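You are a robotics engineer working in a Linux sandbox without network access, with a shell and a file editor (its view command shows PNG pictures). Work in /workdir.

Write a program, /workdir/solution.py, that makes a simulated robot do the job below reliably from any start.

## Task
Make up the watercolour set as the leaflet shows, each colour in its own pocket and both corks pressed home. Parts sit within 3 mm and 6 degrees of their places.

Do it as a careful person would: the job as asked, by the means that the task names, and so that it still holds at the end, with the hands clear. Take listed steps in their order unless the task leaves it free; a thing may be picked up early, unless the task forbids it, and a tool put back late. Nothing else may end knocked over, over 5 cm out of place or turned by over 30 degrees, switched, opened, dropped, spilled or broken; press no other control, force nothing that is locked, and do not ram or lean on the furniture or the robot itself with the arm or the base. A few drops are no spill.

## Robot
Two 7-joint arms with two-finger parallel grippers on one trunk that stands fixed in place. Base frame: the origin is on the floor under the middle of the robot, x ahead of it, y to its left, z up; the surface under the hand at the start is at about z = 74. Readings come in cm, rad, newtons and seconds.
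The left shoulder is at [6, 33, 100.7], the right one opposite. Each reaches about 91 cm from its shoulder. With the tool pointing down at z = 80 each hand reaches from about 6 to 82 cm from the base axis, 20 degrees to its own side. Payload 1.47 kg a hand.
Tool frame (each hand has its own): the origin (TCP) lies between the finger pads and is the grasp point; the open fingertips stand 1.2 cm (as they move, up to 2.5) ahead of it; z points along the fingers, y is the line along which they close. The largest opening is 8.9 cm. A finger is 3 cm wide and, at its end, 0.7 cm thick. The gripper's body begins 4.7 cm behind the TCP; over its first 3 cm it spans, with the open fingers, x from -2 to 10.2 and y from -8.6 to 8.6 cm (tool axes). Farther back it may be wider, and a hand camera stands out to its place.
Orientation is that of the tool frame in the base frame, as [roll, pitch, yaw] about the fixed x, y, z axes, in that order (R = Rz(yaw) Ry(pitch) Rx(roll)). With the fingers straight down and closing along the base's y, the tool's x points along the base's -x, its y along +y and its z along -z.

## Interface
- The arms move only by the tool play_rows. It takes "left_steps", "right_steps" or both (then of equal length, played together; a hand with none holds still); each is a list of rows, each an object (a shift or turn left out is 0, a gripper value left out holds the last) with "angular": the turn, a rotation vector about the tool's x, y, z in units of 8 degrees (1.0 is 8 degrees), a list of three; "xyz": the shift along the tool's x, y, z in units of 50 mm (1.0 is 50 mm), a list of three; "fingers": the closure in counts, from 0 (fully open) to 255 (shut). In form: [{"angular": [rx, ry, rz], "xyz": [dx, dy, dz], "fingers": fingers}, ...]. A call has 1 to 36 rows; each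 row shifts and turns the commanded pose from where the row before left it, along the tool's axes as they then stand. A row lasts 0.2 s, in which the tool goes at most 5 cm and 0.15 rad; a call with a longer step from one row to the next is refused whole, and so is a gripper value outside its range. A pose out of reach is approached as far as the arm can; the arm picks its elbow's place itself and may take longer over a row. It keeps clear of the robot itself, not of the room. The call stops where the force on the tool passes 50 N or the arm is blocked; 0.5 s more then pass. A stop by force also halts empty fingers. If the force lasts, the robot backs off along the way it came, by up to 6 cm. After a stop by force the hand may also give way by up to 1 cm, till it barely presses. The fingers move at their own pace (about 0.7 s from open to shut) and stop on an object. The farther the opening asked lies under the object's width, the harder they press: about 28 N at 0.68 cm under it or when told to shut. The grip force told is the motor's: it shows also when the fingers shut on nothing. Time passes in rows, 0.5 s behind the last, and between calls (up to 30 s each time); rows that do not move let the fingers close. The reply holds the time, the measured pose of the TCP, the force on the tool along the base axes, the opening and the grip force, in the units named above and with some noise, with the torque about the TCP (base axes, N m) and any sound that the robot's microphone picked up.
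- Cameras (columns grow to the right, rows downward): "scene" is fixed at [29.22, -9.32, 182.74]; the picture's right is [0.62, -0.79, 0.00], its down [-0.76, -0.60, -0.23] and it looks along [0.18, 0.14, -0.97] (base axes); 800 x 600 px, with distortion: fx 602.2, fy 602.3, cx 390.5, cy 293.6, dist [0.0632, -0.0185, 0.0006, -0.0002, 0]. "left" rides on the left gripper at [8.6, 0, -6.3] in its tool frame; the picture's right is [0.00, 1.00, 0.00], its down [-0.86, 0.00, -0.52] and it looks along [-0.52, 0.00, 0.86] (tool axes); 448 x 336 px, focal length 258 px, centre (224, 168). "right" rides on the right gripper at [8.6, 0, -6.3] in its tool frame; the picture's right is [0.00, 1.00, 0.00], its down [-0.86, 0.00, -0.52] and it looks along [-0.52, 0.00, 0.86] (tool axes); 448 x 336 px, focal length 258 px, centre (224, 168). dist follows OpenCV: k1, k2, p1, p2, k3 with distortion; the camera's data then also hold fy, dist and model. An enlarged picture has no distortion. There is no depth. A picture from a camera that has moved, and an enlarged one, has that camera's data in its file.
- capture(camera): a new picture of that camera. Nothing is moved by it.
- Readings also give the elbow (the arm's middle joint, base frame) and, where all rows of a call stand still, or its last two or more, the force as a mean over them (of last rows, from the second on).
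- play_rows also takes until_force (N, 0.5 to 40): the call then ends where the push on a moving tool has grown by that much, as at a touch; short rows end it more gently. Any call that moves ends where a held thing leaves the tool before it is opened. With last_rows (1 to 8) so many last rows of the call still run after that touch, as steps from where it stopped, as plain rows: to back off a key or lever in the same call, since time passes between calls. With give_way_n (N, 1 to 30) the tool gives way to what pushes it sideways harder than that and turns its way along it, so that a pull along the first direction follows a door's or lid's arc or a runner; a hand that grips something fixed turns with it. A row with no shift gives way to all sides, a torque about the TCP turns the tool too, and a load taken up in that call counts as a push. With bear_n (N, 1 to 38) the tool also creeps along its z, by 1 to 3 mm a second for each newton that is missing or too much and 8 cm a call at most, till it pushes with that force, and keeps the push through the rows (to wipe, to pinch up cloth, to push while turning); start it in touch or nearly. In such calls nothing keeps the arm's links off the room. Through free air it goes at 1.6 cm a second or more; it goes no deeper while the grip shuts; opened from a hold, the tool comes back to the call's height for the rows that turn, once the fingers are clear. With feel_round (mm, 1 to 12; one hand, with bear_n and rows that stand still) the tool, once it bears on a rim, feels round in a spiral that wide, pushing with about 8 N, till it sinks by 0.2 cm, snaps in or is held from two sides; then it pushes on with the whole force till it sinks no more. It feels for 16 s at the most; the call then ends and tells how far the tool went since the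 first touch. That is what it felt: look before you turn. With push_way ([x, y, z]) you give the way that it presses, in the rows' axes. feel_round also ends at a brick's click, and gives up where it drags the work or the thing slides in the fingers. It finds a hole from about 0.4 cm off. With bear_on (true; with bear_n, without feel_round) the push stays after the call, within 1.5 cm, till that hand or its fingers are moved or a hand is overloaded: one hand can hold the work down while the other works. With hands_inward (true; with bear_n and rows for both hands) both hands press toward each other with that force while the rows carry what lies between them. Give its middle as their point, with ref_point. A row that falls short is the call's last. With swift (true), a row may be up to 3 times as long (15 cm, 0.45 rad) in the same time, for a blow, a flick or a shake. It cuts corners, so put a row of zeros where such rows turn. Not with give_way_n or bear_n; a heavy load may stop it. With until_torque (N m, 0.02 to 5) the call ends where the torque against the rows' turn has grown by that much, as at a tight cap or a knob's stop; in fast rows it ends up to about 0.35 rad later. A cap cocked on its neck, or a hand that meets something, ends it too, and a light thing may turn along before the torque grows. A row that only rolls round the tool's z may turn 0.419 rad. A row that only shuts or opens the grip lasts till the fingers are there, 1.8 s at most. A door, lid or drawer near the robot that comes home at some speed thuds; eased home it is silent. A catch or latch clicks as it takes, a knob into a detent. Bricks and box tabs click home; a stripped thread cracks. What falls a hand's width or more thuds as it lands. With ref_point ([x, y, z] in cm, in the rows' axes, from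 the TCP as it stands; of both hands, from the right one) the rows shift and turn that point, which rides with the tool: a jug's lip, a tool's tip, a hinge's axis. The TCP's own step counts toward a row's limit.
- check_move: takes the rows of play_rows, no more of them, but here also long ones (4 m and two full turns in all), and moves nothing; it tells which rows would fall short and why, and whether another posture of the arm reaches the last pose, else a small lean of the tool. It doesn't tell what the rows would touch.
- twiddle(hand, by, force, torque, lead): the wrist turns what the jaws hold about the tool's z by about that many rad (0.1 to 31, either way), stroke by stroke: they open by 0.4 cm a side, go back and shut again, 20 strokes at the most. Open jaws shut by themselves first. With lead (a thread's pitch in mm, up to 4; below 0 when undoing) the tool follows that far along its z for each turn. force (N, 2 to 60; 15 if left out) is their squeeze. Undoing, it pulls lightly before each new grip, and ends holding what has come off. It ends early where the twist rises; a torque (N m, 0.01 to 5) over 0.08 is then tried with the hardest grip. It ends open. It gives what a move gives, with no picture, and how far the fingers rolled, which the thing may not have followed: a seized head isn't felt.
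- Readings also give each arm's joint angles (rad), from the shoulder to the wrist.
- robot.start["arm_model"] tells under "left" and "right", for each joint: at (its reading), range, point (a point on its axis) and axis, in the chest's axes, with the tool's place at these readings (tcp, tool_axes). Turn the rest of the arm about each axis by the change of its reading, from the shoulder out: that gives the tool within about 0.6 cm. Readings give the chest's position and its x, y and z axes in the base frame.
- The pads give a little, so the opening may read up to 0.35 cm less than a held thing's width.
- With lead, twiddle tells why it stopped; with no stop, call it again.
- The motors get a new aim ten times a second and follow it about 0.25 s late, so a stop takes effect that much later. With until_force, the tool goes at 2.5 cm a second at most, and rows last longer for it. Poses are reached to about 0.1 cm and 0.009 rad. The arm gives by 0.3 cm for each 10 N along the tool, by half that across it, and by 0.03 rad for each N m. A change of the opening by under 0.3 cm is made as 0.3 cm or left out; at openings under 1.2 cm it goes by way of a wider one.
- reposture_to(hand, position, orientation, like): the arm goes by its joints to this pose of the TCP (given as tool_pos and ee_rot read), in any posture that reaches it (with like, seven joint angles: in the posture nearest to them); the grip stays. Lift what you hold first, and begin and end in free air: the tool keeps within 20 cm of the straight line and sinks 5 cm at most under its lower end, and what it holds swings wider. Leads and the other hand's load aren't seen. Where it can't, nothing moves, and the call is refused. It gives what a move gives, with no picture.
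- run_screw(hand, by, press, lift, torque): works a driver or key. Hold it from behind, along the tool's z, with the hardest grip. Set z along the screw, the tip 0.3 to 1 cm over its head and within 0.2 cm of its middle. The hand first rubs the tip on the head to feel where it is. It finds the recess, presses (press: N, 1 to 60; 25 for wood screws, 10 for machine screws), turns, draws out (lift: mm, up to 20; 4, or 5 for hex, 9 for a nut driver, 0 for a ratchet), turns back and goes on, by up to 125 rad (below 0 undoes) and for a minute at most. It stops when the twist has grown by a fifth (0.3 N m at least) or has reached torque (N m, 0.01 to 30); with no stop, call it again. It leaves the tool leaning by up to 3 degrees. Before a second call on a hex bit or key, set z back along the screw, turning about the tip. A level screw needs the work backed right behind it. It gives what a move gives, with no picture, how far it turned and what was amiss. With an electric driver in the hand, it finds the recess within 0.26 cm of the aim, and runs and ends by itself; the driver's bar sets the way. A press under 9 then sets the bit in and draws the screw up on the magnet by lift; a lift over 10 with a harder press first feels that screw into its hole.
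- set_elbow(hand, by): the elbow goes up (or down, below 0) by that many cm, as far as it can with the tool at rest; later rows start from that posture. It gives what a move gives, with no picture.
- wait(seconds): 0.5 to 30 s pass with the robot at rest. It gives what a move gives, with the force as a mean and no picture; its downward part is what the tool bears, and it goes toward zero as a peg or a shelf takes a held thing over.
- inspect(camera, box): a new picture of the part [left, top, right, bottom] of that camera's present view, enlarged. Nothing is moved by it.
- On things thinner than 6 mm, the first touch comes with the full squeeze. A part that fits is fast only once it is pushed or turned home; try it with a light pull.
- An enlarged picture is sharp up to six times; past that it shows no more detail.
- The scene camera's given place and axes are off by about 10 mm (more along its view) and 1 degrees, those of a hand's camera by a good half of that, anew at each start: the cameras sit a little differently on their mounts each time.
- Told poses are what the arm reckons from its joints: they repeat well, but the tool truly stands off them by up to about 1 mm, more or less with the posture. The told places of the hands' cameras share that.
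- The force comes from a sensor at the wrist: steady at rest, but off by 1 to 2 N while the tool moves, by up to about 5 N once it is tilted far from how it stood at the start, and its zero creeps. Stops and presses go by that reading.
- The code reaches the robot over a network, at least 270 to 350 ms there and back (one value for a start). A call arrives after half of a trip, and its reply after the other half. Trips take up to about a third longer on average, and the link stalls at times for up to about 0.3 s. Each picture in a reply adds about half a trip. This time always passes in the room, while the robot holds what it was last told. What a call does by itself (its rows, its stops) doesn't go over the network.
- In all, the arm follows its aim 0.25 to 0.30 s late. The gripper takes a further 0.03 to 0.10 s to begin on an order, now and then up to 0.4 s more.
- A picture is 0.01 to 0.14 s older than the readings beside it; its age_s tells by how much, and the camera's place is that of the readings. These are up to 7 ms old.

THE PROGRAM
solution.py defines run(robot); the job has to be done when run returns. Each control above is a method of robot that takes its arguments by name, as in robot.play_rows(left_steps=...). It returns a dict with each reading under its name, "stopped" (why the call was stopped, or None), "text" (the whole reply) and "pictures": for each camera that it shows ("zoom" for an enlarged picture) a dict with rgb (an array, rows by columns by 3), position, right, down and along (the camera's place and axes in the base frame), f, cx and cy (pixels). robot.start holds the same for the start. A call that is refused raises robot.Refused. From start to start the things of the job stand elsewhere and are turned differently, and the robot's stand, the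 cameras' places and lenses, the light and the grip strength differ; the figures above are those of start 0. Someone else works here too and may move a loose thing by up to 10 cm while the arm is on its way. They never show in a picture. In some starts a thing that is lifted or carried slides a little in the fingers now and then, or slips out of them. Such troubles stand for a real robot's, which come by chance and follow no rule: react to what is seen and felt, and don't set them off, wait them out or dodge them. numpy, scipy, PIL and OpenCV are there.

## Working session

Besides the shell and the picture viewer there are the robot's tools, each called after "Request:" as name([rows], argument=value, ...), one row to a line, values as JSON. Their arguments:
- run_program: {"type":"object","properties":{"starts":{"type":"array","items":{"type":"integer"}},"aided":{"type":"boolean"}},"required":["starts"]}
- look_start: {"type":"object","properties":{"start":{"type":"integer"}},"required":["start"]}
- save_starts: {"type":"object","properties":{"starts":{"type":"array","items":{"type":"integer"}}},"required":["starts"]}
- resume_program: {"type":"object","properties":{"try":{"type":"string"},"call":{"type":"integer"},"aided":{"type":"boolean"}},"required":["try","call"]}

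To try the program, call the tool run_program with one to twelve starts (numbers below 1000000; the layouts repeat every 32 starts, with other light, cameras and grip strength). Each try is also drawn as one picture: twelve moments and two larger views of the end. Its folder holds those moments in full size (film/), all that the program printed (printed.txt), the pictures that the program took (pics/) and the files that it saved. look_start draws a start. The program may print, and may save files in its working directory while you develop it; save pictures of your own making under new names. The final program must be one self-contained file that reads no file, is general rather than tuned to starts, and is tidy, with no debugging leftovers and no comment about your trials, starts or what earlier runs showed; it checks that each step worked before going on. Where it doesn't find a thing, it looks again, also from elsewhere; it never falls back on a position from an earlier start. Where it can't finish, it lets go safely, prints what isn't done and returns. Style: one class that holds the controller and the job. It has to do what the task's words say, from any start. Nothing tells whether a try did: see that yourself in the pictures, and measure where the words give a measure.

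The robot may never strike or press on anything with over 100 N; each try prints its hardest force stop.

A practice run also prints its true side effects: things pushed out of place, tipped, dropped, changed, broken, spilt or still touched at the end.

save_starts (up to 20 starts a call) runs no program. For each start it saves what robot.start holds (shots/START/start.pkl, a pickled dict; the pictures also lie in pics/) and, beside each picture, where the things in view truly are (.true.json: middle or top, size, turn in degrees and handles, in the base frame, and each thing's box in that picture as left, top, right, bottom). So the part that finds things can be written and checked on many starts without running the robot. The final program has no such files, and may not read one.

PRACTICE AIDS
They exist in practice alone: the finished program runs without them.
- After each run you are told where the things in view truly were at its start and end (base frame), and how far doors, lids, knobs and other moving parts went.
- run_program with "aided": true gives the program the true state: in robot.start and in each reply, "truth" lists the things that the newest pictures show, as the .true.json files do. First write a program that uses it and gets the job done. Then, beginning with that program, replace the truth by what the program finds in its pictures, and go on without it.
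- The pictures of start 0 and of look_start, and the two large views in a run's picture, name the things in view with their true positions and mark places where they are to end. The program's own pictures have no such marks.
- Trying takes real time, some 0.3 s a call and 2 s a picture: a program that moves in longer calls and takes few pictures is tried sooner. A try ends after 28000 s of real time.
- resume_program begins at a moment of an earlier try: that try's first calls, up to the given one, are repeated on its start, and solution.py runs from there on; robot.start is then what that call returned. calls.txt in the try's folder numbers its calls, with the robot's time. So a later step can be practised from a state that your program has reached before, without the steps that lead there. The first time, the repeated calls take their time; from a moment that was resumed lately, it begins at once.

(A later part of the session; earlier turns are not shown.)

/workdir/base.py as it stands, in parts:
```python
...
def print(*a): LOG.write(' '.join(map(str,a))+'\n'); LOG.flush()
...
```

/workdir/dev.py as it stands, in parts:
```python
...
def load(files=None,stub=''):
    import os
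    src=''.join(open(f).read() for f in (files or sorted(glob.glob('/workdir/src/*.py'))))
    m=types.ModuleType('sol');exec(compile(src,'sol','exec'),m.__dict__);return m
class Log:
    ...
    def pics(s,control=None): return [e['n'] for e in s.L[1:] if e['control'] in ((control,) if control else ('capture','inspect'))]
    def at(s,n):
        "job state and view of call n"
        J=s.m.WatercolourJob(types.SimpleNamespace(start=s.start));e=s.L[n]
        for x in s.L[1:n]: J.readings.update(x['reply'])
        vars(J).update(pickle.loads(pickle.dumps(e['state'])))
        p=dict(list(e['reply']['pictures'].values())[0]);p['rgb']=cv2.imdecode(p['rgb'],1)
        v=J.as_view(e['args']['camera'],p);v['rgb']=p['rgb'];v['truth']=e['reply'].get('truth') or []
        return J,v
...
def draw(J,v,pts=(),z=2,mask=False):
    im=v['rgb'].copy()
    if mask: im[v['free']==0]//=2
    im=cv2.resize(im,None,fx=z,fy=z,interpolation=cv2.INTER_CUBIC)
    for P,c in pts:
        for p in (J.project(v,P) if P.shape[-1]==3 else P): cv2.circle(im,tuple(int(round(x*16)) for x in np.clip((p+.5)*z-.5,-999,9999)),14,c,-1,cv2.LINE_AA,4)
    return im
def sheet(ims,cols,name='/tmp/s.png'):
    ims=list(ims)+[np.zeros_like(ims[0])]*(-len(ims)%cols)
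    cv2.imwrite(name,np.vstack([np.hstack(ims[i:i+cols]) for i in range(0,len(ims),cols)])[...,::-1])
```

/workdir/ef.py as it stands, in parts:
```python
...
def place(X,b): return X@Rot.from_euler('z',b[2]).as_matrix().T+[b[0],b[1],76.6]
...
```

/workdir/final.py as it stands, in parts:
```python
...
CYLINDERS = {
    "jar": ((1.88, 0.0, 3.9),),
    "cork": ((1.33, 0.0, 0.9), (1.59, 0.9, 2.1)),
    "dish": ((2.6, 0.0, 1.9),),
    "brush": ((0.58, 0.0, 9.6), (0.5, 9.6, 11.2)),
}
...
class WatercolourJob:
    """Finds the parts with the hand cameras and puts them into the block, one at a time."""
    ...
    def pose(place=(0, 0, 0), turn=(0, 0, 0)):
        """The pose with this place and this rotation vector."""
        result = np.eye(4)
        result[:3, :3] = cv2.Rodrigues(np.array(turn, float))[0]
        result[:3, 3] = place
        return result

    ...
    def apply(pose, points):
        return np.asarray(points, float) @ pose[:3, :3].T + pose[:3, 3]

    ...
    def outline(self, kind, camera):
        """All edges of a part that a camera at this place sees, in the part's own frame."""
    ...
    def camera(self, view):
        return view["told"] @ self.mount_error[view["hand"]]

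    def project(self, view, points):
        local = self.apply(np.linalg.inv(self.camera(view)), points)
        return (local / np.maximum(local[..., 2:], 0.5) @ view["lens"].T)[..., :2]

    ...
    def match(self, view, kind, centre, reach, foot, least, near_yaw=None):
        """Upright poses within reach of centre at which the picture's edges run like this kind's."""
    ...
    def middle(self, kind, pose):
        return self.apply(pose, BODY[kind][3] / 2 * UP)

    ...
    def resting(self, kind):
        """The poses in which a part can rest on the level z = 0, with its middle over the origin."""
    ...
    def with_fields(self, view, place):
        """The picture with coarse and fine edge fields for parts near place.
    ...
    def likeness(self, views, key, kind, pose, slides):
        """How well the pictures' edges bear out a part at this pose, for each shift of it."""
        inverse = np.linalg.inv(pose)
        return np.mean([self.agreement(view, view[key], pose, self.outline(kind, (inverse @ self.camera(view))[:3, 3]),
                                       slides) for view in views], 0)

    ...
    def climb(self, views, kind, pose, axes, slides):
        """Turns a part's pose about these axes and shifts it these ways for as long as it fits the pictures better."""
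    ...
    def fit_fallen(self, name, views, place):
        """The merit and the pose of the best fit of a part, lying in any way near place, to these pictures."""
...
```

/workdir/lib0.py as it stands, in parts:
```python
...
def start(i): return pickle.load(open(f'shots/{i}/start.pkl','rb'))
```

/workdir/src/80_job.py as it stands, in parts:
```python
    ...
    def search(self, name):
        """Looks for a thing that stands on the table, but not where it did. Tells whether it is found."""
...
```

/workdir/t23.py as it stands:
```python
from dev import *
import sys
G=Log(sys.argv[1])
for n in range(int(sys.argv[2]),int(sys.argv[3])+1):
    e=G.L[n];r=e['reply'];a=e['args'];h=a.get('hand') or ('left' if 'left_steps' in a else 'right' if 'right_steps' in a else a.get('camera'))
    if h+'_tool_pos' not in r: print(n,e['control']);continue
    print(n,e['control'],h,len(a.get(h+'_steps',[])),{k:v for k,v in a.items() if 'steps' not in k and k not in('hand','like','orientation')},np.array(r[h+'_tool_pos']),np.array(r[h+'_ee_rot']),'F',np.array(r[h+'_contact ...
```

```bash
cd /workdir && cat src/50_vision.py src/60_find.py; python3 t23.py 020_start15 502 511 | cut -c1-260; grep -n "review" runs/020_start*/out.txt | cut -c1-200
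```

```text
    # ------------------------------------------------------------------ measuring in pictures

    def as_view(self, hand, picture):
        """A hand camera's picture, ready for measuring."""
        told = np.eye(4)
        told[:3, :3] = Rotation.from_matrix(np.c_[picture["right"], picture["down"], picture["along"]]).as_matrix()
        told[:3, 3] = picture["position"]
        lens = np.array([[picture["f"], 0, picture["cx"] - 0.5], [0, picture["f"], picture["cy"] - 0.5], [0, 0, 1]])
        view = {"hand": hand, "told": told, "lens": lens, "tool": told @ np.linalg.inv(MOUNT),
                "image": cv2.GaussianBlur(picture["rgb"].astype(np.float32), (0, 0), 0.7),
                "free": np.ones(picture["rgb"].shape[:2], np.uint8)}
        half, tip = self.opening(hand) / 2, self.fingertip(self.opening(hand))
        for sign in (-1, 1):
            corners = [(x, sign * (half + y), z) for x in (-1.7, 1.7)
                       for y, z in ((-0.1, tip + 0.1), (0.9, tip + 0.1), (1.6, tip - 1.5), (2.6, -3), (-0.1, -3))]
            self.hide(view, self.apply(view["tool"], corners))
        return view

    def camera(self, view):
        return view["told"] @ self.mount_error[view["hand"]]

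    def project(self, view, points):
        local = self.apply(np.linalg.inv(self.camera(view)), points)
        return (local / np.maximum(local[..., 2:], 0.5) @ view["lens"].T)[..., :2]

    def hide(self, view, points):
        """Rules out the part of the picture that a body with these corners covers."""
        pixels = np.clip(self.project(view, points), -4000, 4000).round().astype(np.int32)
        cv2.fillConvexPoly(view["free"], cv2.convexHull(pixels), 0)

    @staticmethod
    def sample(image, pixels):
        grid = pixels.reshape(-1, pixels.shape[-2], 2).astype(np.float32)
        values = cv2.remap(image, grid, None, cv2.INTER_LINEAR)
        return values.reshape(pixels.shape[:-1] + image.shape[2:])

    def shown(self, view, points):
        """Which of these points the picture shows."""
        return self.sample(view["free"], self.project(view, points)) > 0

    def from_above(self, view, centre, half, z, scale):
        """The level z round centre as seen from straight above (x along rows), and where it is valid."""
        n = int(half / scale)
        plane = np.array([[scale, 0, centre[0] - n * scale], [0, scale, centre[1] - n * scale], [0, 0, z], [0, 0, 1]])
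        warp = view["lens"] @ np.linalg.inv(self.camera(view))[:3] @ plane
        size, flags = (2 * n + 1, 2 * n + 1), cv2.INTER_LINEAR | cv2.WARP_INVERSE_MAP
        cols, rows = np.meshgrid(np.arange(size[0]), np.arange(size[1]))
        depth = warp[2, 0] * cols + warp[2, 1] * rows + warp[2, 2]
        valid = cv2.warpPerspective(view["free"], warp, size, flags=flags) * (depth > 1)
        image = cv2.warpPerspective(view["image"], warp, size, flags=flags)
        return image, cv2.erode(valid, np.ones((5, 5), np.uint8)), plane

    @staticmethod
    def edge_fields(image, blur, faint):
        """Cosine and sine of twice the edges' normal angle; they fade where the slope is under faint."""
        image = cv2.GaussianBlur(np.log(image + 25), (0, 0), blur)
        gx, gy = cv2.Sobel(image, -1, 1, 0) / 8, cv2.Sobel(image, -1, 0, 1) / 8
        power = (gx * gx + gy * gy).sum(2) + faint ** 2
        return (gx * gx - gy * gy).sum(2) / power, (2 * gx * gy).sum(2) / power

    def match(self, view, kind, centre, reach, foot, least, near_yaw=None):
        """Upright poses within reach of centre at which the picture's edges run like this kind's."""
        edges, scale = self.top_edges(kind), 0.3 if kind == "block" else 0.15
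        size = int(np.linalg.norm(edges[:, :2], axis=1).max() / scale) + 2
        image, valid, plane = self.from_above(view, centre, reach + (size + 3) * scale, foot + BODY[kind][3], scale)
        fields = [field * valid for field in self.edge_fields(image, 0.7, 0.035)]
        period, count = {"pan": (np.pi, 18), "holder": (np.pi / 2, 12), "block": (2 * np.pi, 120)}.get(kind, (0, 1))
        best = np.zeros(valid.shape, np.float32)
        turns = np.zeros_like(best)
        turn = period / count
        for yaw in np.arange(count) * turn if near_yaw is None else near_yaw + turn * np.arange(-1, 2):
            cells = (self.apply(self.upright(0, 0, 0, yaw), edges[:, :3])[:, :2] / scale).round().astype(int) + size
            doubled = 2 * (np.arctan2(edges[:, 4], edges[:, 3]) + yaw)
            score = 0
            for field, weights in zip(fields, (np.cos(doubled), np.sin(doubled))):
                kernel = np.zeros((2 * size + 1, 2 * size + 1), np.float32)
                np.add.at(kernel, (cells[:, 1], cells[:, 0]), -weights / len(edges))
                score = score + cv2.filter2D(field, -1, kernel, borderType=cv2.BORDER_CONSTANT)
            turns[score > best] = yaw
            best = np.maximum(best, score)
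        peaks = (best > least) & (best == cv2.dilate(best, np.ones((size, size), np.uint8)))
        found = []
        for row, col in zip(*np.nonzero(peaks)):
            x, y = (plane @ (col, row, 1))[:2]
            if np.hypot(x - centre[0], y - centre[1]) <= reach:
                found.append((float(best[row, col]), self.upright(x, y, foot, turns[row, col])))
        return sorted(found, key=lambda item: -item[0])

    def normals(self, view, pose, edges):
        """Where these edge points lie in the picture, and their normals there."""
        pixels = self.project(view, self.apply(pose, edges[:, :3]))
        along = self.project(view, self.apply(pose, edges[:, :3] + 0.01 * edges[:, 3:])) - pixels
        return pixels, along[:, ::-1] * (1, -1) / (np.linalg.norm(along, axis=1, keepdims=True) + 1e-9)

    def agreement(self, view, fields, pose, edges, slides):
        """How well the picture's edge fields run along these edges, for each shift of their pose."""
        x, y = self.normals(view, pose, edges)[1].T
        pixels = self.project(view, self.apply(pose, edges[:, :3]) + slides[:, None])
        return np.einsum("ijk,jk->i", self.sample(fields, pixels), np.c_[x * x - y * y, 2 * x * y]) / len(edges)

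    def trace(self, view, pose, edges, span):
        """Looks across each edge point, span pixels either way, for the picture's edge.

        Gives the points that have one, where it lies, its normals, and how many points were in view.
        """
        pixels, normal = self.normals(view, pose, edges)
        along = normal[:, ::-1] * (1, -1)
        steps = np.arange(-span - 1, span + 1.01, 0.5)
        line = pixels[:, None] + steps[:, None] * normal[:, None]
        profile = sum(self.sample(view["image"], line + k * along[:, None]) for k in (-1, 0, 1)) / 3
        slope = np.linalg.norm(profile[:, 2:] - profile[:, :-2], axis=2)
        before, here, after, steps = slope[:, :-2], slope[:, 1:-1], slope[:, 2:], steps[2:-2]
        merit = here * (here >= before) * (here >= after) * np.exp(-0.5 * (steps / span) ** 2)
        pick = (np.arange(len(edges)), merit.argmax(1))
        shift = steps[pick[1]] + 0.25 * (before - after)[pick] / np.minimum((before - 2 * here + after)[pick], -1e-6)
        in_view = self.sample(view["free"], line).all(1)
        good = in_view & (merit[pick] > 1 + 0.012 * profile.mean((1, 2)))
        return edges[good, :3], (pixels + shift[:, None] * normal)[good], normal[good], in_view.sum()

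    def refine(self, view, pose, edges, freedom, spans, tolerance=1.0):
        """Fits a pose to the picture's edges, held to the given one by freedom (cm and rad, own axes).

        Gives the pose, the share of the edge points in view that it explains, and these points.
        """
        freedom, change, traced, share = np.array(freedom, float), np.zeros(6), None, 0.0

        def moved(x):
            return pose @ self.pose(x[:3] * freedom[:3], x[3:] * freedom[3:])

        def misfit(x):
            return ((self.project(view, self.apply(moved(x), traced[0])) - traced[1]) * traced[2]).sum(1)

        for span in spans:
            *traced, in_view = self.trace(view, moved(change), edges, span)
            if len(traced[0]) < 12:
                return pose, 0.0, None
            width = max(0.5, span / 4)
            for _ in range(4):
                error = misfit(change)
                slopes = np.stack([(misfit(change + step) - error) / 1e-3 for step in np.eye(6) * 1e-3], 1)
                weighted = slopes.T / (1 + (error / width) ** 2)
                change -= np.linalg.solve(weighted @ slopes + np.eye(6), weighted @ error + change)
            near = abs(misfit(change)) < tolerance
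            share = near.sum() / in_view
        return moved(change), share, [item[near] for item in traced]

    def colour(self, view, pose, points):
        """The median colour at these points of a thing, as a share of the table's colour."""
        values = self.sample(view["image"], self.project(view, self.apply(pose, points[:, :3])))
        return np.median(values, 0) / self.table_colour[view["hand"]]

    # ------------------------------------------------------------------ finding things

    @staticmethod
    def kind(name):
        return PARTS[name][0] if name in PARTS else name

    @staticmethod
    def label(name):
        """The name under which a thing is seen: the corks are alike."""
        return "cork" if name in CORKED else name

    def tint(self, colour):
        """Hue in degrees, saturation and lightness of a colour given as a share of the table's."""
        red, green, blue = np.moveaxis(np.log(colour + 0.1), -1, 0)
        a, b = red - green + 0.12, green - blue + 0.15
        return np.degrees(np.arctan2(b, a)), np.hypot(a, b), (red + green + blue) / 3

    def recognise(self, view, kind, pose):
        """The label that the colours at this pose speak for, or None."""
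        top = BODY[kind][3]
        radii = {"pan": (0.6, 0), "jar": (1.58, 0.7), "cork": (1.0, 2.4), "dish": (2.45, 3.3),
                 "holder": (2.2, 0.3), "block": (1.0, 1.2)}[kind]
        zones = [self.ring(radius, top) if radius else self.rectangle(1.21, 1.71, top) for radius in radii]
        first, second = (self.tint(self.colour(view, pose, zone)) for zone in zones)
        if kind == "cork" and second[1] > first[1] - 0.08:
            return None
        if kind == "jar":       # glare can pale a teal rim, but not all of the jar at once
            toward = (np.linalg.inv(pose) @ self.camera(view))[:2, 3]
            wall = self.ring(1.85, 2.4)
            wall = self.tint(self.colour(view, pose, wall[np.argsort(wall[:, :2] @ toward)[-9:]]))
            for hue, saturation, _ in (second, wall):
                if saturation > 0.22 and abs(hue) > 156:
                    first = (hue, saturation, first[2])
        fits = []
        for label, (looks_like, hue, *bounds) in LOOKS.items():
            off = 20.0 if hue is None else abs(self.wrap(first[0] - hue, 360))
            values = (first[1], first[2], second[2] - first[2])
            if looks_like == kind and off < 24 and all(low <= v <= high for v, (low, high) in zip(values, bounds)):
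                fits.append((off, label))
        return min(fits)[1] if fits else None

    def sight(self, view, kind, centre, reach, foot=TABLE, near_yaw=None):
        """The things of this kind that stand within reach of centre, the clearest first."""
        found, versions = [], [view]
        if kind == "pan":       # pale paint differs from its white rim in colour more than in lightness
            versions.append(dict(view, image=2 * view["image"] - 1.6 * view["image"].mean(2, keepdims=True)))
        for score, pose in self.match(view, kind, centre, reach, foot, 0.3 if kind == "block" else 0.42, near_yaw)[:40]:
            if self.recognise(view, kind, pose) is None:
                continue
            large = kind == "block"
            freedom = (0.5, 0.5, 1.0, 0.02, 0.02, 0.05) if large else (0.5, 0.5, 0.02, 0.001, 0.001, 0.2)
            pixel = np.linalg.norm(self.camera(view)[:3, 3] - pose[:3, 3]) / view["lens"][0, 0]
            spans = (6, 4, 3, 2) if large else (max(3, round(0.25 / pixel)), 3, 3, 2)
            tolerance = max(1.0, 0.1 / pixel) if kind in ("jar", "cork", "holder") else 1.0
            fits = [self.refine(v, pose, self.top_edges(kind), freedom, spans, tolerance) for v in versions]
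            pose, share, traced = max(fits, key=lambda fit: fit[1])
            label = self.recognise(view, kind, pose)
            if label and share > (0.35 if score > 0.7 else 0.5):
                found.append({"label": label, "pose": pose, "score": score, "merit": score * max(share, 0.5),
                              "view": view, "traced": traced})
        return sorted(found, key=lambda sighting: -sighting["merit"])

    def over_block(self, points, margin=0.0):
        return (abs(self.apply(np.linalg.inv(self.block), points)[..., :2]) < np.add(BODY["block"][:2], margin)).all(-1)

    def is_print(self, sighting):
        """Whether a sighting lies on the leaflet's picture or on the block rather than on the table."""
        kind, view = LOOKS[sighting["label"]][0], sighting["view"]
        top = self.apply(sighting["pose"], (0, 0, BODY[kind][3]))
        ray = np.linspace(top, self.camera(view)[:3, 3], 60)
        if self.leaflet is not None and self.leaflet_distance(ray).min() < 0:
            return True
        return kind != "block" and self.over_block(top, 0.5)

    def scan(self, view, centre, reach):
        """The loose things that stand within reach of centre; of two readings of one shape, the clearer."""
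        found, tops = [], []
        sightings = [s for kind in ("pan", "jar", "cork", "dish", "holder") for s in self.sight(view, kind, centre, reach)]
        for sighting in sorted(sightings, key=lambda s: -s["score"]):
            top = self.apply(sighting["pose"], BODY[LOOKS[sighting["label"]][0]][3] * UP) - self.camera(view)[:3, 3]
            apart = all(np.linalg.norm(np.cross(top, other)) > 1.8 * np.linalg.norm(other) for other in tops)
            if apart and sighting["merit"] > 0.3 and not self.is_print(sighting):
                found.append(sighting)
                tops.append(top)
        return found

    def cluster(self, sightings, labels, apart):
        """For each wanted label the group of sightings, at one spot, that speaks for it most."""
        groups = []
        for sighting in sorted(sightings, key=lambda s: -s["merit"]):
            for group in groups:
                if group[0]["label"] == sighting["label"] and self.gap(group[0]["pose"], sighting["pose"]) < apart:
                    group.append(sighting)
                    break
            else:
                groups.append([sighting])
        labels, chosen = list(labels), []
        for group in sorted(groups, key=lambda g: -sum(s["merit"] * s["score"] ** 7 for s in g)):
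            taken = any(self.gap(group[0]["pose"], other[0]["pose"]) < 2.5 for other in chosen)
            if group[0]["label"] in labels and not taken:
                labels.remove(group[0]["label"])
                chosen.append(group)
        return chosen

    @staticmethod
    def gap(a, b):
        return np.linalg.norm(a[:2, 3] - b[:2, 3])

    def level(self, pose, foot=TABLE):
        return self.upright(*pose[:2, 3], foot, self.yaw(pose))

    def view_stance(self, target, distance, heading, tilt):
        """The stance from which the camera has the target in the middle of its picture."""
        turn = self.tool_pose((0, 0, 0, heading, tilt)) @ MOUNT
        return np.r_[np.array(target) - turn[:3, 2] * distance - turn[:3, 3], heading, tilt]

    def find_leaflet(self, views):
        """The pose of the leaflet's lower edge (x leads under the board) that the pictures bear out best."""
        def on_board(ys, zs, shade):
            return [(z * LEAFLET_LEAN, y, z, shade) for y in ys for z in zs]

        across = np.linspace(-19, 19, 11)
        pattern = np.array(
            on_board(across, (0.9,), 1) + on_board((-19.3, -1, 1, 19.3), (2.5, 4.5, 6.5, 8.5), 1)
            + on_board((-18, -15, -12), (10, 13), 1) + on_board((-16, -13, -10, -7, -4), (2.5, 4.5, 6.5), -1.5)
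            + on_board((5, 8, 11, 14), (3.5, 5, 6.5), -1.5) + on_board((-22.5, 22.5), (1, 4, 7, 10), -0.2)
            + [(x, y, 0, -0.2) for x in (-1, -3) for y in across])
        blues = [cv2.GaussianBlur(np.log(view["image"][..., 2] + 15), (0, 0), 2.5) for view in views]

        def best(xs, ys, yaws):
            spots = np.array(list(itertools.product(xs, ys, [TABLE])), np.float32)
            options = []
            for yaw in yaws:
                world, score = spots[:, None] + self.apply(self.upright(0, 0, 0, yaw), pattern[:, :3]), 0
                for view, blue in zip(views, blues):
                    pixels = self.project(view, world)
                    seen = self.sample(view["free"], pixels)
                    count = seen.sum(1, keepdims=True) + 1e-6
                    a, b = (seen * (v - (seen * v).sum(1, keepdims=True) / count)
                            for v in (self.sample(blue, pixels), pattern[:, 3]))
                    fit = (a * b).sum(1) / np.sqrt(((a * a).sum(1) + 0.5) * ((b * b).sum(1) + 0.5))
                    score = score + fit ** 3 * count[:, 0] / len(pattern)
                options.append((score.max(), *spots[score.argmax(), :2], yaw))
            return max(options)

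        score, x, y, yaw = best(np.arange(60, 105, 1.0), np.arange(-40, 41, 2.0), np.radians(np.arange(-24, 25, 4)))
        near = np.linspace(-1, 1, 9)
        score, x, y, yaw = best(x + near, y + 2 * near, yaw + 0.07 * near)
        return self.upright(x, y, TABLE, yaw) if score > 0.6 else None

    def calibrate(self, hand, groups):
        """Finds how the hand's camera truly sits, from things that it saw from several sides."""
        groups = [[s for s in group if s["view"]["hand"] == hand] for group in groups]
        groups = [group for group in groups if len(group) > 1]
        columns = [[] for _ in range(6)]
        for index, group in enumerate(groups):
            kind = LOOKS[group[0]["label"]][0]
            for s in group:
                points, pixels, normals = s["traced"]
                turn = self.yaw(s["pose"]) - self.yaw(group[0]["pose"])
                turn -= self.wrap(turn, {"pan": np.pi, "holder": np.pi / 2, "block": 2 * np.pi}.get(kind, 1e-6))
                lens, count = s["view"]["lens"], len(points)
                values = (self.apply(self.upright(0, 0, 0, turn), points), (pixels - lens[:2, 2]) / lens[0, 0],
                          normals * lens[0, 0], [index] * count, [np.linalg.inv(s["view"]["told"])] * count,
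                          [0.6 if kind == "block" else 1.0] * count)
                for column, value in zip(columns, values):
                    column.extend(value)
        if len(groups) < 2:
            return
        points, rays, normals, owner, inverse, weight = map(np.array, columns)

        def misfit(x):
            px, py, yaw = x[7:].reshape(-1, 3)[owner].T
            c, s = np.cos(yaw), np.sin(yaw)
            world = np.c_[px + c * points[:, 0] - s * points[:, 1], py + s * points[:, 0] + c * points[:, 1],
                          TABLE + x[6] + points[:, 2], 0 * c + 1]
            local = self.apply(np.linalg.inv(self.pose(x[:3], x[3:6])), np.einsum("nij,nj->ni", inverse, world)[:, :3])
            error = ((local[:, :2] / local[:, 2:] - rays) * normals).sum(1) * weight
            return np.r_[error, x[:3], x[3:6] * 50, x[6] * 10, x[9::3] - start[9::3]]

        start = np.r_[np.zeros(7), np.ravel([(*g[0]["pose"][:2, 3], self.yaw(g[0]["pose"])) for g in groups])]
        x = start
        for width in (3.0, 0.5):
            x = least_squares(misfit, x, loss="cauchy", f_scale=width, x_scale="jac", max_nfev=25).x
        self.mount_error[hand] = self.pose(x[:3], x[3:6])

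    def survey_views(self, hand, spots):
        """Pictures of the table from high up; each spot is x, y (to the hand's own side), heading and tilt."""
        self.use(hand)
        views = []
        for x, y, distance, heading, tilt in spots:
            side = SIDE[hand]
            stance = self.view_stance((x, y * side, TABLE), distance, np.radians(heading) * side, np.radians(tilt))
            if self.travel(hand, stance, opening=8.9):
                views.append(self.look(hand))
        return views

    def aim_point(self, view):
        camera = self.camera(view)
        return camera[:3, 3] + camera[:3, 2] * (TABLE - camera[2, 3]) / camera[2, 2]

    def find_block(self, views):
        """The block's pose from these pictures, or from further ones; None if none shows it."""
        blocks = []
        for view in itertools.chain(sorted(views, key=lambda v: abs(self.aim_point(v)[1])), self.sweep(None)):
            blocks += [s for s in self.sight(view, "block", self.aim_point(view), 30) if not self.is_print(s)]
            if sum(s["merit"] > 0.35 for s in blocks) > 1:
                break
        return self.level(max(blocks, key=lambda s: s["merit"])["pose"]) if blocks else None

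    def survey(self):
        """Finds the block, the leaflet and the parts. Tells whether the job can begin."""
        high = ((52, 40, 44, 0, 31), (73, 36, 44, 0, 38), (71, 8, 44, 0, 38), (50, 10, 44, 0, 31))
        views = []
        for hand in SIDE:
            views += self.survey_views(hand, high)
            patches = [self.from_above(view, (58, 10 * SIDE[hand]), 20, TABLE, 0.5) for view in views[-len(high):]]
            self.table_colour[hand] = np.median(np.vstack([image[valid > 0] for image, valid, _ in patches]), 0)
        self.leaflet = self.find_leaflet([view for view in views if self.aim_point(view)[0] > 60])
        self.block = self.find_block(views)
        if self.block is None:
            return False
        labels = [self.label(name) for name in PARTS] + ["holder"]
        groups = self.cluster([s for view in views for s in self.scan(view, self.aim_point(view), 36)], labels, 3.0)
        self.take_in(groups)
        self.calibrate_hands(views, groups)
        self.loose = {}
        self.take_in([group for group in groups if len(group) > 1])
        for name in ("holder", *PARTS):
            if name != "brush" and name not in self.loose:
                self.search(name)
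        self.table_outline = cv2.convexHull(np.float32(
            [*(pose[:2, 3] for pose in self.loose.values()), *self.apply(self.block, self.hull("block"))[:, :2]]))
        return True

    def calibrate_hands(self, views, groups):
        """Looks at the things from more sides, calibrates both hand cameras on them and measures them anew."""
        for hand in reversed(SIDE):
            x, y = self.calibration_spot(hand)
            turned = [(x, y, 30, heading, tilt) for heading, tilt in ((-95, 0), (-50, 30), (0, 0), (50, 30), (95, 0))]
            for view in self.survey_views(hand, turned):
                views.append(view)
                for group in groups:
                    label, pose = group[0]["label"], group[0]["pose"]
                    if self.shown(view, pose[None, :3, 3])[0]:
                        group += [s for s in self.sight(view, LOOKS[label][0], pose[:2, 3], 3.0)
                                  if s["label"] == label and s["merit"] > 0.4][:1]
        blocks = [s for view in views
                  for s in self.sight(view, "block", self.block[:2, 3], 3.0, near_yaw=self.yaw(self.block))[:1]]
        if blocks:
            groups = groups + [blocks]
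        for hand in SIDE:
            self.calibrate(hand, groups)
        for group in groups:
            best = max(group, key=lambda s: s["merit"])
            kind = LOOKS[best["label"]][0]
            again = self.sight(best["view"], kind, best["pose"][:2, 3], 2.5, near_yaw=self.yaw(best["pose"]))
            group[0] = again[0] if again else best
        if blocks:
            self.block = self.level(blocks[0]["pose"])

    def calibration_spot(self, hand):
        """A spot near the block (y to the hand's own side) that the hand can look at from all sides."""
        shoulder = self.shoulder(hand)[:2]
        out = self.block[:2, 3] - shoulder
        x, y = shoulder + out * min(1.0, 53.0 / np.linalg.norm(out))
        return x, y * SIDE[hand]

    def take_in(self, groups):
        """Enters these groups of sightings as the things that are still missing."""
        for group in groups:
            for name in (*PARTS, "holder"):
                if self.label(name) == group[0]["label"] and name not in self.loose and name not in self.placed:
                    self.loose[name] = self.level(group[0]["pose"])
                    break
502 capture
503 play_rows right 11 {} [ 79.35 -28.63  82.81] [-3.14 -0.21  0.05] F [-0.4  0.4 -0.2] op 4.67 q [-0.3   1.06  0.68  1.05 -0.69  1.02  0.3 ] 
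504 capture
505 play_rows right 1 {} [ 79.49 -28.6   81.83] [-3.14 -0.21  0.05] F [ 0.   0.4 -0.6] op 4.67 q [-0.3   1.08  0.67  1.05 -0.69  1.    0.3 ] 
506 play_rows right 9 {'until_force': 5} [ 79.53 -28.62  77.83] [-3.14 -0.21  0.05] F [-0.1  0.3 -0.2] op 4.67 q [-0.28  1.13  0.64  1.05 -0.71  0.94  0.31] 
507 play_rows right 1 {} [ 79.55 -28.57  77.92] [-3.14 -0.21  0.05] F [0.2 0.7 1.5] op 2.48 q [-0.28  1.13  0.64  1.05 -0.71  0.94  0.31] 
508 play_rows right 1 {} [ 79.52 -28.58  77.78] [-3.14 -0.21  0.05] F [-0.4  0.5 -0.1] op 4.08 q [-0.28  1.13  0.64  1.05 -0.71  0.93  0.31] 
509 play_rows right 2 {} [ 79.52 -28.57  82.89] [-3.14 -0.21  0.05] F [-0.1  0.6 -0.5] op 4.08 q [-0.29  1.06  0.66  1.04 -0.67  1.01  0.29] 
510 play_rows right 7 {} [ 78.62 -28.72  98.59] [-3.14 -0.41  0.05] F [-0.6  0.6 -0.2] op 8.87 q [-0.45  0.75  0.8   1.26 -0.65  0.94  0.33] 
511 capture
runs/020_start14/out.txt:302:[536 1361s] review set()
runs/020_start15/out.txt:342:[606 1358s] review set()
runs/020_start19/out.txt:291:[481 1064s] review set()
runs/020_start26/out.txt:333:[629 1575s] review set()
```

```bash
cd /workdir && cat t42.py; cat dev.py; cat t44.py; grep -n "examine second cork" runs/020_start15/out.txt | cut -c1-330 | tail -12; grep -n " fit second cork" runs/020_start15/out.txt | cut -c1-200
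```

```text
from dev import *
import re,sys
m=load()
for run in sys.argv[1:]:
    G=Log(run,m);seen=set()
    for l in open(f'runs/{run}/out.txt'):
        r=re.match(r'\[(\d+) \d+s\] +examine (.*?) \[(.*?)\] (.*?) ?(T\[.*)?$',l)
        if not r: continue
        n=int(r[1]);name=r[2];place=np.array(r[3].split(),float);key=(name,*place.round(0))
        if key in seen: continue
        seen.add(key)
        ns=[k for k in G.pics() if k<=n][-4:];J,_=G.at(ns[-1]);V=[G.at(k)[1] for k in ns]
        V=[v for v in V if np.linalg.norm(J.project(v,place[None])[0]-(224,168))<12]
        if not V: continue
        mer,P=J.fit_fallen(name,V,place);kind=J.kind(name)
        t=[t for v in V for t in v['truth'] if name.split()[-1 if kind=='cork' else 0] in t['name'] and np.linalg.norm(np.array(t['centre'][:2])-place[:2])<4]
        if mer>0.4 or t or not V[0]["truth"]: print(n,name,len(V),'%.2f'%mer,J.middle(kind,P),P[:3,2],'col',np.mean([J.has_colour(name,v,P) for v in V]),'T',t and (t[-1]['centre'],t[-1]['tilt']))
import numpy as np,cv2,pickle,glob,json,time,types
np.set_printoptions(suppress=True,precision=2,linewidth=220)
def load(files=None,stub=''):
    import os
    src=''.join(open(f).read() for f in (files or sorted(glob.glob('/workdir/src/*.py'))))
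    m=types.ModuleType('sol');exec(compile(src,'sol','exec'),m.__dict__);return m
class Log:
    def __init__(s,d,m=None):
        s.L=pickle.load(open(f'/workdir/runs/{d}/log.pkl','rb'));s.m=m or load();s.start=s.L[0]['reply']
    def pics(s,control=None): return [e['n'] for e in s.L[1:] if e['control'] in ((control,) if control else ('capture','inspect'))]
    def at(s,n):
        "job state and view of call n"
        J=s.m.WatercolourJob(types.SimpleNamespace(start=s.start));e=s.L[n]
        for x in s.L[1:n]: J.readings.update(x['reply'])
        vars(J).update(pickle.loads(pickle.dumps(e['state'])))
        p=dict(list(e['reply']['pictures'].values())[0]);p['rgb']=cv2.imdecode(p['rgb'],1)
        v=J.as_view(e['args']['camera'],p);v['rgb']=p['rgb'];v['truth']=e['reply'].get('truth') or []
        return J,v
def truth_of(v,key,near=None):
    ts=[t for t in v['truth'] if key in t['name']]
    if near is not None: ts.sort(key=lambda t:np.linalg.norm(np.array(t['centre'][:2])-near[:2]))
    return ts[0] if ts else None
def draw(J,v,pts=(),z=2,mask=False):
    im=v['rgb'].copy()
    if mask: im[v['free']==0]//=2
    im=cv2.resize(im,None,fx=z,fy=z,interpolation=cv2.INTER_CUBIC)
    for P,c in pts:
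        for p in (J.project(v,P) if P.shape[-1]==3 else P): cv2.circle(im,tuple(int(round(x*16)) for x in np.clip((p+.5)*z-.5,-999,9999)),14,c,-1,cv2.LINE_AA,4)
    return im
def sheet(ims,cols,name='/tmp/s.png'):
    ims=list(ims)+[np.zeros_like(ims[0])]*(-len(ims)%cols)
    cv2.imwrite(name,np.vstack([np.hstack(ims[i:i+cols]) for i in range(0,len(ims),cols)])[...,::-1])
from dev import *
import sys
G=Log(sys.argv[1]);ims=[]
for n in map(int,sys.argv[2:]):
    n=[k for k in G.pics() if k<=n][-1]
    J,v=G.at(n);ims.append(cv2.resize(v['rgb'],(448,336),interpolation=cv2.INTER_AREA))
sheet(ims,4)
275:[502 1145s]   examine second cork [ 79.63 -28.65  75.05] ([ 79.5  -28.73  75.05] [0. 0. 1.]) T[59.7, -2.6, 80.0] y-179.0 t0 z[78.9, 81.0] | T[79.0, -28.7, 75.0] y-176.0 t180 z[74.0, 76.1]
284:[521 1183s]   examine second cork [ 79.56 -28.68  75.05] ([ 79.68 -28.8   75.05] [0. 0. 1.]) T[59.7, -2.6, 80.0] y-179.0 t0 z[78.9, 81.0] | T[79.1, -28.6, 75.0] y-176.0 t180 z[74.0, 76.1]
293:[540 1220s]   examine second cork [ 79.73 -28.86  75.05] ([ 79.68 -28.77  75.05] [0. 0. 1.]) T[59.7, -2.6, 80.0] y-179.0 t0 z[78.9, 81.0] | T[79.1, -28.6, 75.0] y-176.0 t180 z[74.0, 76.1]
302:[559 1256s]   examine second cork [ 79.55 -28.59  75.05] ([ 79.47 -28.51  75.05] [0. 0. 1.]) T[59.7, -2.6, 80.0] y-179.0 t0 z[78.9, 81.0] | T[79.1, -28.5, 75.0] y-175.0 t180 z[74.0, 76.1]
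309:[576 1296s]   examine second cork [ 79.25 -28.68  75.05] ([ 79.29 -28.55  75.05] [0. 0. 1.]) T[59.7, -2.6, 80.0] y-179.0 t0 z[78.9, 81.0] | T[78.8, -28.6, 75.0] y-175.0 t180 z[74.0, 76.1]
350:[625 1396s]   examine second cork [ 79.4  -28.61  75.05] ([ 79.4  -28.69  75.05] [0. 0. 1.]) T[59.7, -2.6, 80.0] y-179.0 t0 z[78.9, 81.0] | T[78.8, -28.5, 75.0] y-176.0 t180 z[74.0, 76.1]
359:[644 1434s]   examine second cork [ 79.48 -28.47  75.05] ([ 79.44 -28.63  75.05] [0. 0. 1.]) T[59.7, -2.6, 80.0] y-179.0 t0 z[78.9, 81.0] | T[78.9, -28.5, 75.0] y-176.0 t180 z[74.0, 76.1]
368:[663 1470s]   examine second cork [ 79.34 -28.48  75.05] ([ 79.42 -28.64  75.05] [0. 0. 1.]) T[59.7, -2.6, 80.0] y-179.0 t0 z[78.9, 81.0] | T[78.8, -28.5, 75.0] y-176.0 t180 z[74.0, 76.1]
375:[680 1508s]   examine second cork [ 79.05 -28.65  75.05] ([ 79.2  -28.64  75.05] [0. 0. 1.]) T[59.7, -2.6, 80.0] y-179.0 t0 z[78.9, 81.0] | T[78.6, -28.5, 75.0] y-176.0 t180 z[74.0, 76.1]
384:[699 1544s]   examine second cork [ 79.15 -28.63  75.05] ([ 79.23 -28.59  75.05] [0. 0. 1.]) T[59.7, -2.6, 80.0] y-179.0 t0 z[78.9, 81.0] | T[78.6, -28.5, 75.0] y-176.0 t180 z[74.0, 76.1]
393:[718 1582s]   examine second cork [ 79.09 -28.54  75.05] ([ 79.21 -28.62  75.05] [0. 0. 1.]) T[59.7, -2.6, 80.0] y-179.0 t0 z[78.9, 81.0] | T[78.6, -28.4, 75.0] y-176.0 t180 z[74.0, 76.1]
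402:[737 1618s]   examine second cork [ 79.18 -28.42  75.05] ([ 79.26 -28.58  75.05] [0. 0. 1.]) T[59.7, -2.6, 80.0] y-179.0 t0 z[78.9, 81.0] | T[78.7, -28.4, 75.0] y-177.0 t180 z[74.0, 76.1]
249:[445 1015s]     fit second cork 0.55 [ 79.93 -25.61  75.05] [0. 0. 1.]
260:[468 1069s]     fit second cork 0.50 [ 79.47 -25.61  75.62] [ 0.06 -1.    0.  ]
267:[485 1106s]     fit second cork 0.53 [ 79.48 -25.6   75.62] [ 0.06 -1.    0.  ]
274:[502 1145s]     fit second cork 0.68 [ 79.5  -28.73  75.05] [0. 0. 1.]
283:[521 1183s]     fit second cork 0.67 [ 79.68 -28.8   75.05] [0. 0. 1.]
292:[540 1220s]     fit second cork 0.66 [ 79.68 -28.77  75.05] [0. 0. 1.]
301:[559 1256s]     fit second cork 0.66 [ 79.47 -28.51  75.05] [0. 0. 1.]
308:[576 1296s]     fit second cork 0.64 [ 79.29 -28.55  75.05] [0. 0. 1.]
349:[625 1396s]     fit second cork 0.66 [ 79.4  -28.69  75.05] [0. 0. 1.]
358:[644 1434s]     fit second cork 0.66 [ 79.44 -28.63  75.05] [0. 0. 1.]
367:[663 1470s]     fit second cork 0.67 [ 79.42 -28.64  75.05] [0. 0. 1.]
374:[680 1508s]     fit second cork 0.63 [ 79.2  -28.64  75.05] [0. 0. 1.]
383:[699 1544s]     fit second cork 0.61 [ 79.23 -28.59  75.05] [0. 0. 1.]
392:[718 1582s]     fit second cork 0.64 [ 79.21 -28.62  75.05] [0. 0. 1.]
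401:[737 1618s]     fit second cork 0.66 [ 79.26 -28.58  75.05] [0. 0. 1.]
```

```bash
cd /workdir && cat > t47.py <<'E'
from dev import *
G=Log('020_start15');n=521
ns=[k for k in G.pics() if k<=n][-5:];print(ns)
J,_=G.at(ns[-1]);V=[G.at(k)[1] for k in ns];place=np.array([79.56,-28.68,75.05])
print([J.project(v,place[None])[0] for v in V])
V=[v for v in V if np.linalg.norm(J.project(v,place[None])[0]-(224,168))<12]
W=[J.with_fields(v,place) for v in V]
cube=np.array(list(__import__('itertools').product((-1,0,1),repeat=3)))
ims=[]
for rest,xy in ((J.resting('cork')[0],(79.68,-28.8)),(J.resting('cork')[1],(79.1,-28.6))):
    P=J.pose((*xy,74))@rest
    P=J.climb(W,'cork',P,np.array([[0,0,1.]]),cube[cube[:,2]==0])
    print(J.middle('cork',P),J.likeness(W,'fine','cork',P,np.zeros((1,3))))
    for v in V:
        e=J.outline('cork',(np.linalg.inv(P)@J.camera(v))[:3,3])
        im=draw(J,v,[(J.apply(P,e[:,:3]),(255,0,0))],z=4)
        ims.append(im[672-180:672+180,896-180:896+180])
sheet(ims,len(V))
E
python3 t47.py
```

```text
[513, 515, 517, 519, 521]
[array([225.32, 167.12]), array([225.36, 167.  ]), array([225.52, 166.8 ]), array([227.  , 168.35]), array([226.24, 167.89])]
[ 79.68 -28.76  75.05] [0.67]
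[ 79.1  -28.56  75.05] [0.6]
```

View /tmp/s.png

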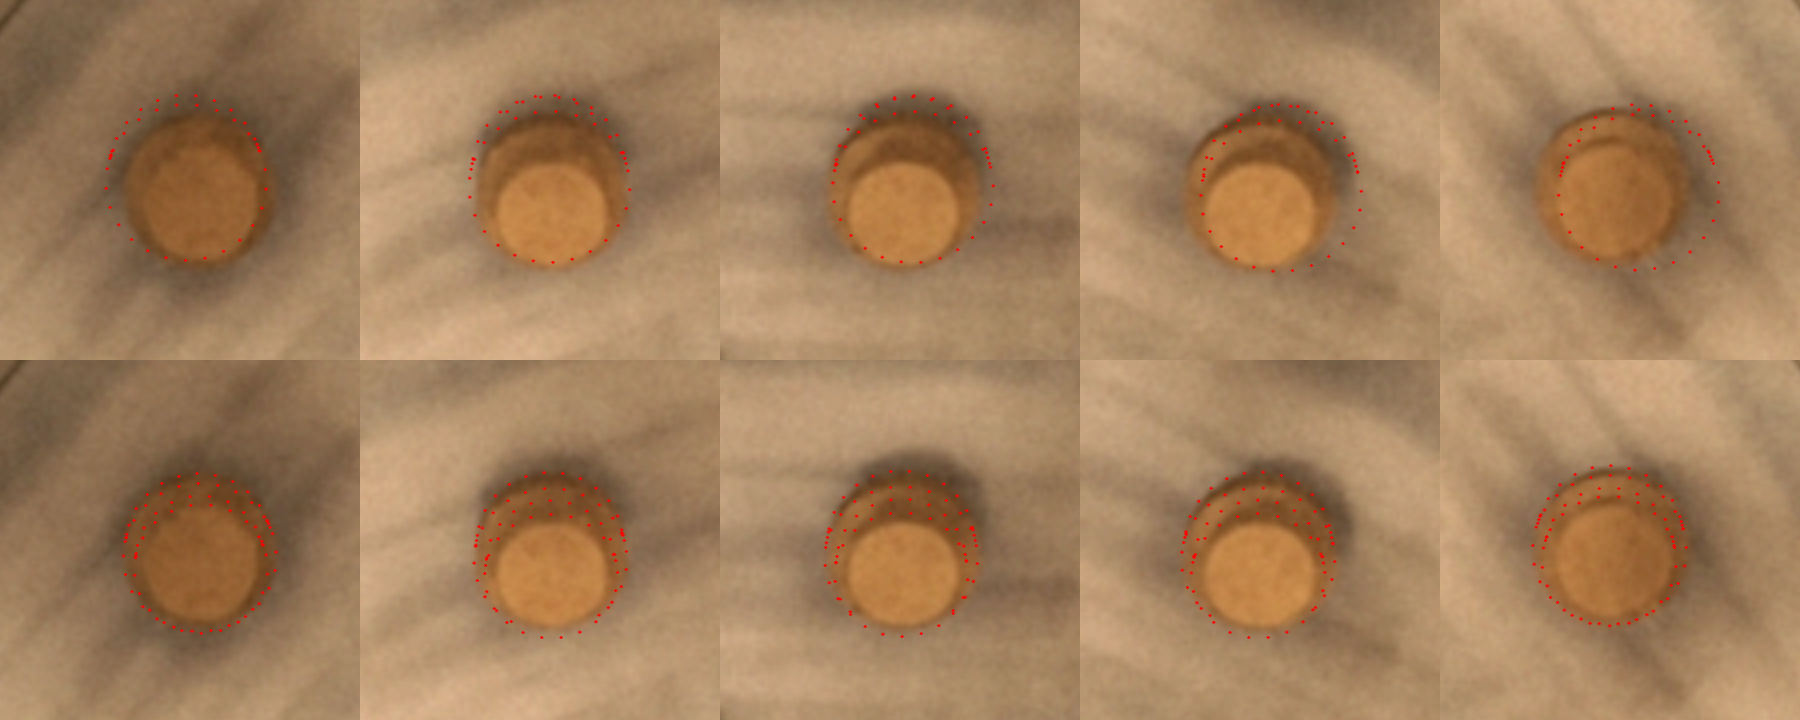

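```bash
cd /workdir && grep -l "examine .* cork" runs/*/out.txt; cat > t48.py <<'E'
from dev import *
import re,sys,glob,pickle
m=load();cases=[]
for f in sorted(glob.glob('runs/*/out.txt')):
    run=f.split('/')[1];txt=open(f).read()
    if not re.search('examine .* cork',txt): continue
    try: G=Log(run,m)
    except Exception as e: print(run,e);continue
    seen=set()
    for l in txt.splitlines():
        r=re.match(r'\[(\d+) \d+s\] +examine (.*? cork) \[(.*?)\] (.*?) ?(T\[.*)?$',l)
        if not r: continue
        n=int(r[1]);name=r[2];place=np.array(r[3].split(),float);key=(name,*(place/1.5).round(0))
        ns=[k for k in G.pics() if k<=n][-5:];J,_=G.at(ns[-1]);V=[G.at(k)[1] for k in ns]
        V=[v for v in V if np.linalg.norm(J.project(v,place[None])[0]-(224,168))<12]
        if len(V)<2: continue
        t=[t for v in V for t in v['truth'] if 'cork' in t['name'] and np.linalg.norm(np.array(t['centre'][:2])-place[:2])<3]
        key=key+(t and round(t[-1]['tilt']/20),) if t else key
        if key in seen: continue
        seen.add(key)
        st={k:v for k,v in vars(J).items() if k not in('robot','readings')}
        cases.append(dict(run=run,n=n,name=name,place=place,V=V,t=t and t[-1],state=st,start={k:v for k,v in G.start.items() if k!='pictures'}))
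        print(run,n,name,len(V),t and (t[-1]['centre'],t[-1]['tilt']))
    del G
pickle.dump(cases,open('/tmp/corks.pkl','wb'))
E
python3 t48.py; ls -la /tmp/corks.pkl
```

```text
runs/014_start0/out.txt
runs/015_start28/out.txt
runs/015_start30/out.txt
runs/018_start10/out.txt
runs/018_start12/out.txt
runs/018_start13/out.txt
runs/018_start6/out.txt
runs/020_start14/out.txt
runs/020_start15/out.txt
014_start0 986 first cork 5 ([66.8, -5.4, 75.0], 0)
015_start28 456 second cork 5 []
015_start30 495 first cork 5 []
015_start30 514 first cork 5 []
018_start10 429 first cork 5 ([51.5, -4.6, 78.7], 0)
018_start10 449 first cork 5 ([41.0, 4.4, 75.0], 0)
018_start10 491 second cork 5 ([50.8, -45.2, 75.0], 0)
018_start12 391 first cork 4 ([69.5, -30.9, 75.0], 180)
018_start12 412 first cork 4 ([41.1, -23.1, 75.0], 0)
018_start13 452 second cork 4 []
018_start13 462 second cork 5 []
018_start13 470 second cork 4 ([57.7, -22.2, 77.6], 180)
018_start13 486 second cork 4 []
018_start13 693 second cork 4 []
018_start13 703 second cork 4 []
018_start13 711 second cork 4 []
018_start13 723 second cork 4 []
018_start6 393 second cork 4 ([45.7, -18.8, 75.0], 0)
020_start14 411 first cork 5 ([67.0, -44.0, 75.0], 0)
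020_start15 445 second cork 5 ([79.9, -25.5, 75.5], 61)
020_start15 468 second cork 5 ([79.4, -25.6, 75.6], 90)
020_start15 502 second cork 5 ([79.0, -28.7, 75.0], 180)
020_start15 521 second cork 5 []
-rw-r--r-- 1 agent agent 253272259 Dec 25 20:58 /tmp/corks.pkl
```

```bash
cd /workdir && cat > t49.py <<'E'
from dev import *
import sys,itertools
cases=pickle.load(open('/tmp/corks.pkl','rb'))
m=load()
def job(c):
    st=dict(c['start'],pictures={})
    J=m.WatercolourJob(types.SimpleNamespace(start=st));vars(J).update(c['state']);return J
if __name__=='__main__':
  variants={'old':((1.33,0,.9),(1.59,.9,2.1)),'a':((1.15,0,.9),(1.59,.9,2.1)),'b':((1.2,0,.9),(1.59,.9,2.1))}
  for c in cases:
    J=job(c);out=[]
    for k,v in variants.items():
        m.CYLINDERS['cork']=v
        mer,P=J.fit_fallen(c['name'],c['V'],c['place'])
        out.append('%s %.2f %s t%3.0f'%(k,mer,J.middle('cork',P).round(1),np.degrees(np.arccos(np.clip(P[2,2],-1,1)))))
    print(c['run'],c['n'],' | '.join(out),'T',c['t'] and (c['t']['centre'],c['t']['tilt']),flush=True)
E
time python3 t49.py
```

```text
014_start0 986 old 0.76 [66.9 -5.4 75. ] t  0 | a 0.76 [66.9 -5.4 75. ] t  0 | b 0.76 [66.8 -5.4 75. ] t  0 T ([66.8, -5.4, 75.0], 0)
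015_start28 456 old 0.76 [ 49.3 -30.7  75. ] t  0 | a 0.77 [ 49.3 -30.7  75. ] t  0 | b 0.77 [ 49.3 -30.7  75. ] t  0 T []
015_start30 495 old 0.78 [77.7 -2.7 75. ] t  0 | a 0.78 [77.7 -2.7 75. ] t  0 | b 0.78 [77.7 -2.7 75. ] t  0 T []
015_start30 514 old 0.74 [49.9 -4.  75. ] t  0 | a 0.74 [49.9 -4.  75. ] t  0 | b 0.74 [49.9 -4.  75. ] t  0 T []
018_start10 429 old 0.50 [51.5 -4.7 78.7] t  0 | a 0.52 [51.5 -4.6 78.8] t  0 | b 0.52 [51.5 -4.6 78.8] t  0 T ([51.5, -4.6, 78.7], 0)
018_start10 449 old 0.77 [40.9  4.2 75. ] t  0 | a 0.77 [40.9  4.2 75. ] t  0 | b 0.77 [40.9  4.2 75. ] t  0 T ([41.0, 4.4, 75.0], 0)
018_start10 491 old 0.73 [ 50.8 -45.2  75. ] t  0 | a 0.74 [ 50.8 -45.2  75. ] t  0 | b 0.74 [ 50.8 -45.2  75. ] t  0 T ([50.8, -45.2, 75.0], 0)
018_start12 391 old 0.63 [ 69.5 -30.9  75. ] t180 | a 0.74 [ 69.5 -30.8  75. ] t180 | b 0.72 [ 69.6 -30.9  75. ] t180 T ([69.5, -30.9, 75.0], 180)
018_start12 412 old 0.79 [ 41.1 -23.1  75. ] t  0 | a 0.79 [ 41.1 -23.1  75. ] t  0 | b 0.79 [ 41.1 -23.1  75. ] t  0 T ([41.1, -23.1, 75.0], 0)
018_start13 452 old 0.23 [ 53.  -20.7  76.8] t 90 | a 0.30 [ 53.  -20.5  77. ] t 67 | b 0.24 [ 53.  -20.4  76.9] t180 T []
018_start13 462 old 0.46 [ 52.7 -26.6  76.8] t150 | a 0.41 [ 52.9 -26.7  76.8] t167 | b 0.43 [ 52.8 -26.5  76.5] t153 T []
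018_start13 470 old 0.40 [ 57.6 -22.2  76.9] t  0 | a 0.47 [ 57.6 -22.2  77.6] t180 | b 0.44 [ 57.6 -22.2  77.6] t180 T ([57.7, -22.2, 77.6], 180)
018_start13 486 old 0.18 [ 48.  -20.5  79.8] t 90 | a 0.18 [ 48.  -20.5  79.7] t 90 | b 0.18 [ 48.1 -21.   78.4] t 90 T []
018_start13 693 old 0.31 [ 49.8 -26.5  77.4] t 90 | a 0.30 [ 49.8 -27.1  77.4] t 90 | b 0.32 [ 49.8 -27.2  77. ] t 90 T []
018_start13 703 old 0.23 [ 51.3 -17.5  81. ] t 90 | a 0.23 [ 51.4 -17.4  81.2] t 90 | b 0.23 [ 51.2 -17.9  80.8] t 90 T []
018_start13 711 old 0.19 [ 48.  -15.5  77.3] t 90 | a 0.26 [ 49.  -13.7  78.1] t 82 | b 0.28 [ 48.7 -14.9  75.4] t 84 T []
018_start13 723 old 0.36 [ 48.6 -26.5  76.6] t 90 | a 0.37 [ 48.7 -26.1  77.4] t 90 | b 0.37 [ 48.6 -26.5  76.9] t 90 T []
018_start6 393 old 0.65 [ 45.5 -18.9  75.1] t  0 | a 0.69 [ 45.6 -18.8  75.1] t  0 | b 0.69 [ 45.6 -18.8  75.1] t  0 T ([45.7, -18.8, 75.0], 0)
020_start14 411 old 0.76 [ 67.  -43.9  75. ] t  0 | a 0.77 [ 67.  -43.9  75. ] t  0 | b 0.77 [ 67. -44.  75.] t  0 T ([67.0, -44.0, 75.0], 0)
020_start15 445 old 0.55 [ 79.9 -25.6  75. ] t  0 | a 0.55 [ 79.9 -25.6  75. ] t  0 | b 0.55 [ 79.9 -25.6  75. ] t  0 T ([79.9, -25.5, 75.5], 61)
020_start15 468 old 0.50 [ 79.5 -25.6  75.6] t 90 | a 0.54 [ 79.4 -25.6  75.6] t 90 | b 0.53 [ 79.4 -25.6  75.6] t 90 T ([79.4, -25.6, 75.6], 90)
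020_start15 502 old 0.67 [ 79.5 -28.8  75. ] t  0 | a 0.72 [ 79.  -28.6  75. ] t180 | b 0.70 [ 79.  -28.6  75. ] t180 T ([79.0, -28.7, 75.0], 180)
020_start15 521 old 0.67 [ 79.7 -28.8  75. ] t  0 | a 0.71 [ 79.1 -28.6  75. ] t180 | b 0.68 [ 79.1 -28.6  75. ] t180 T []
real	3m44.396s
user	3m26.570s
sys	0m14.978s
```

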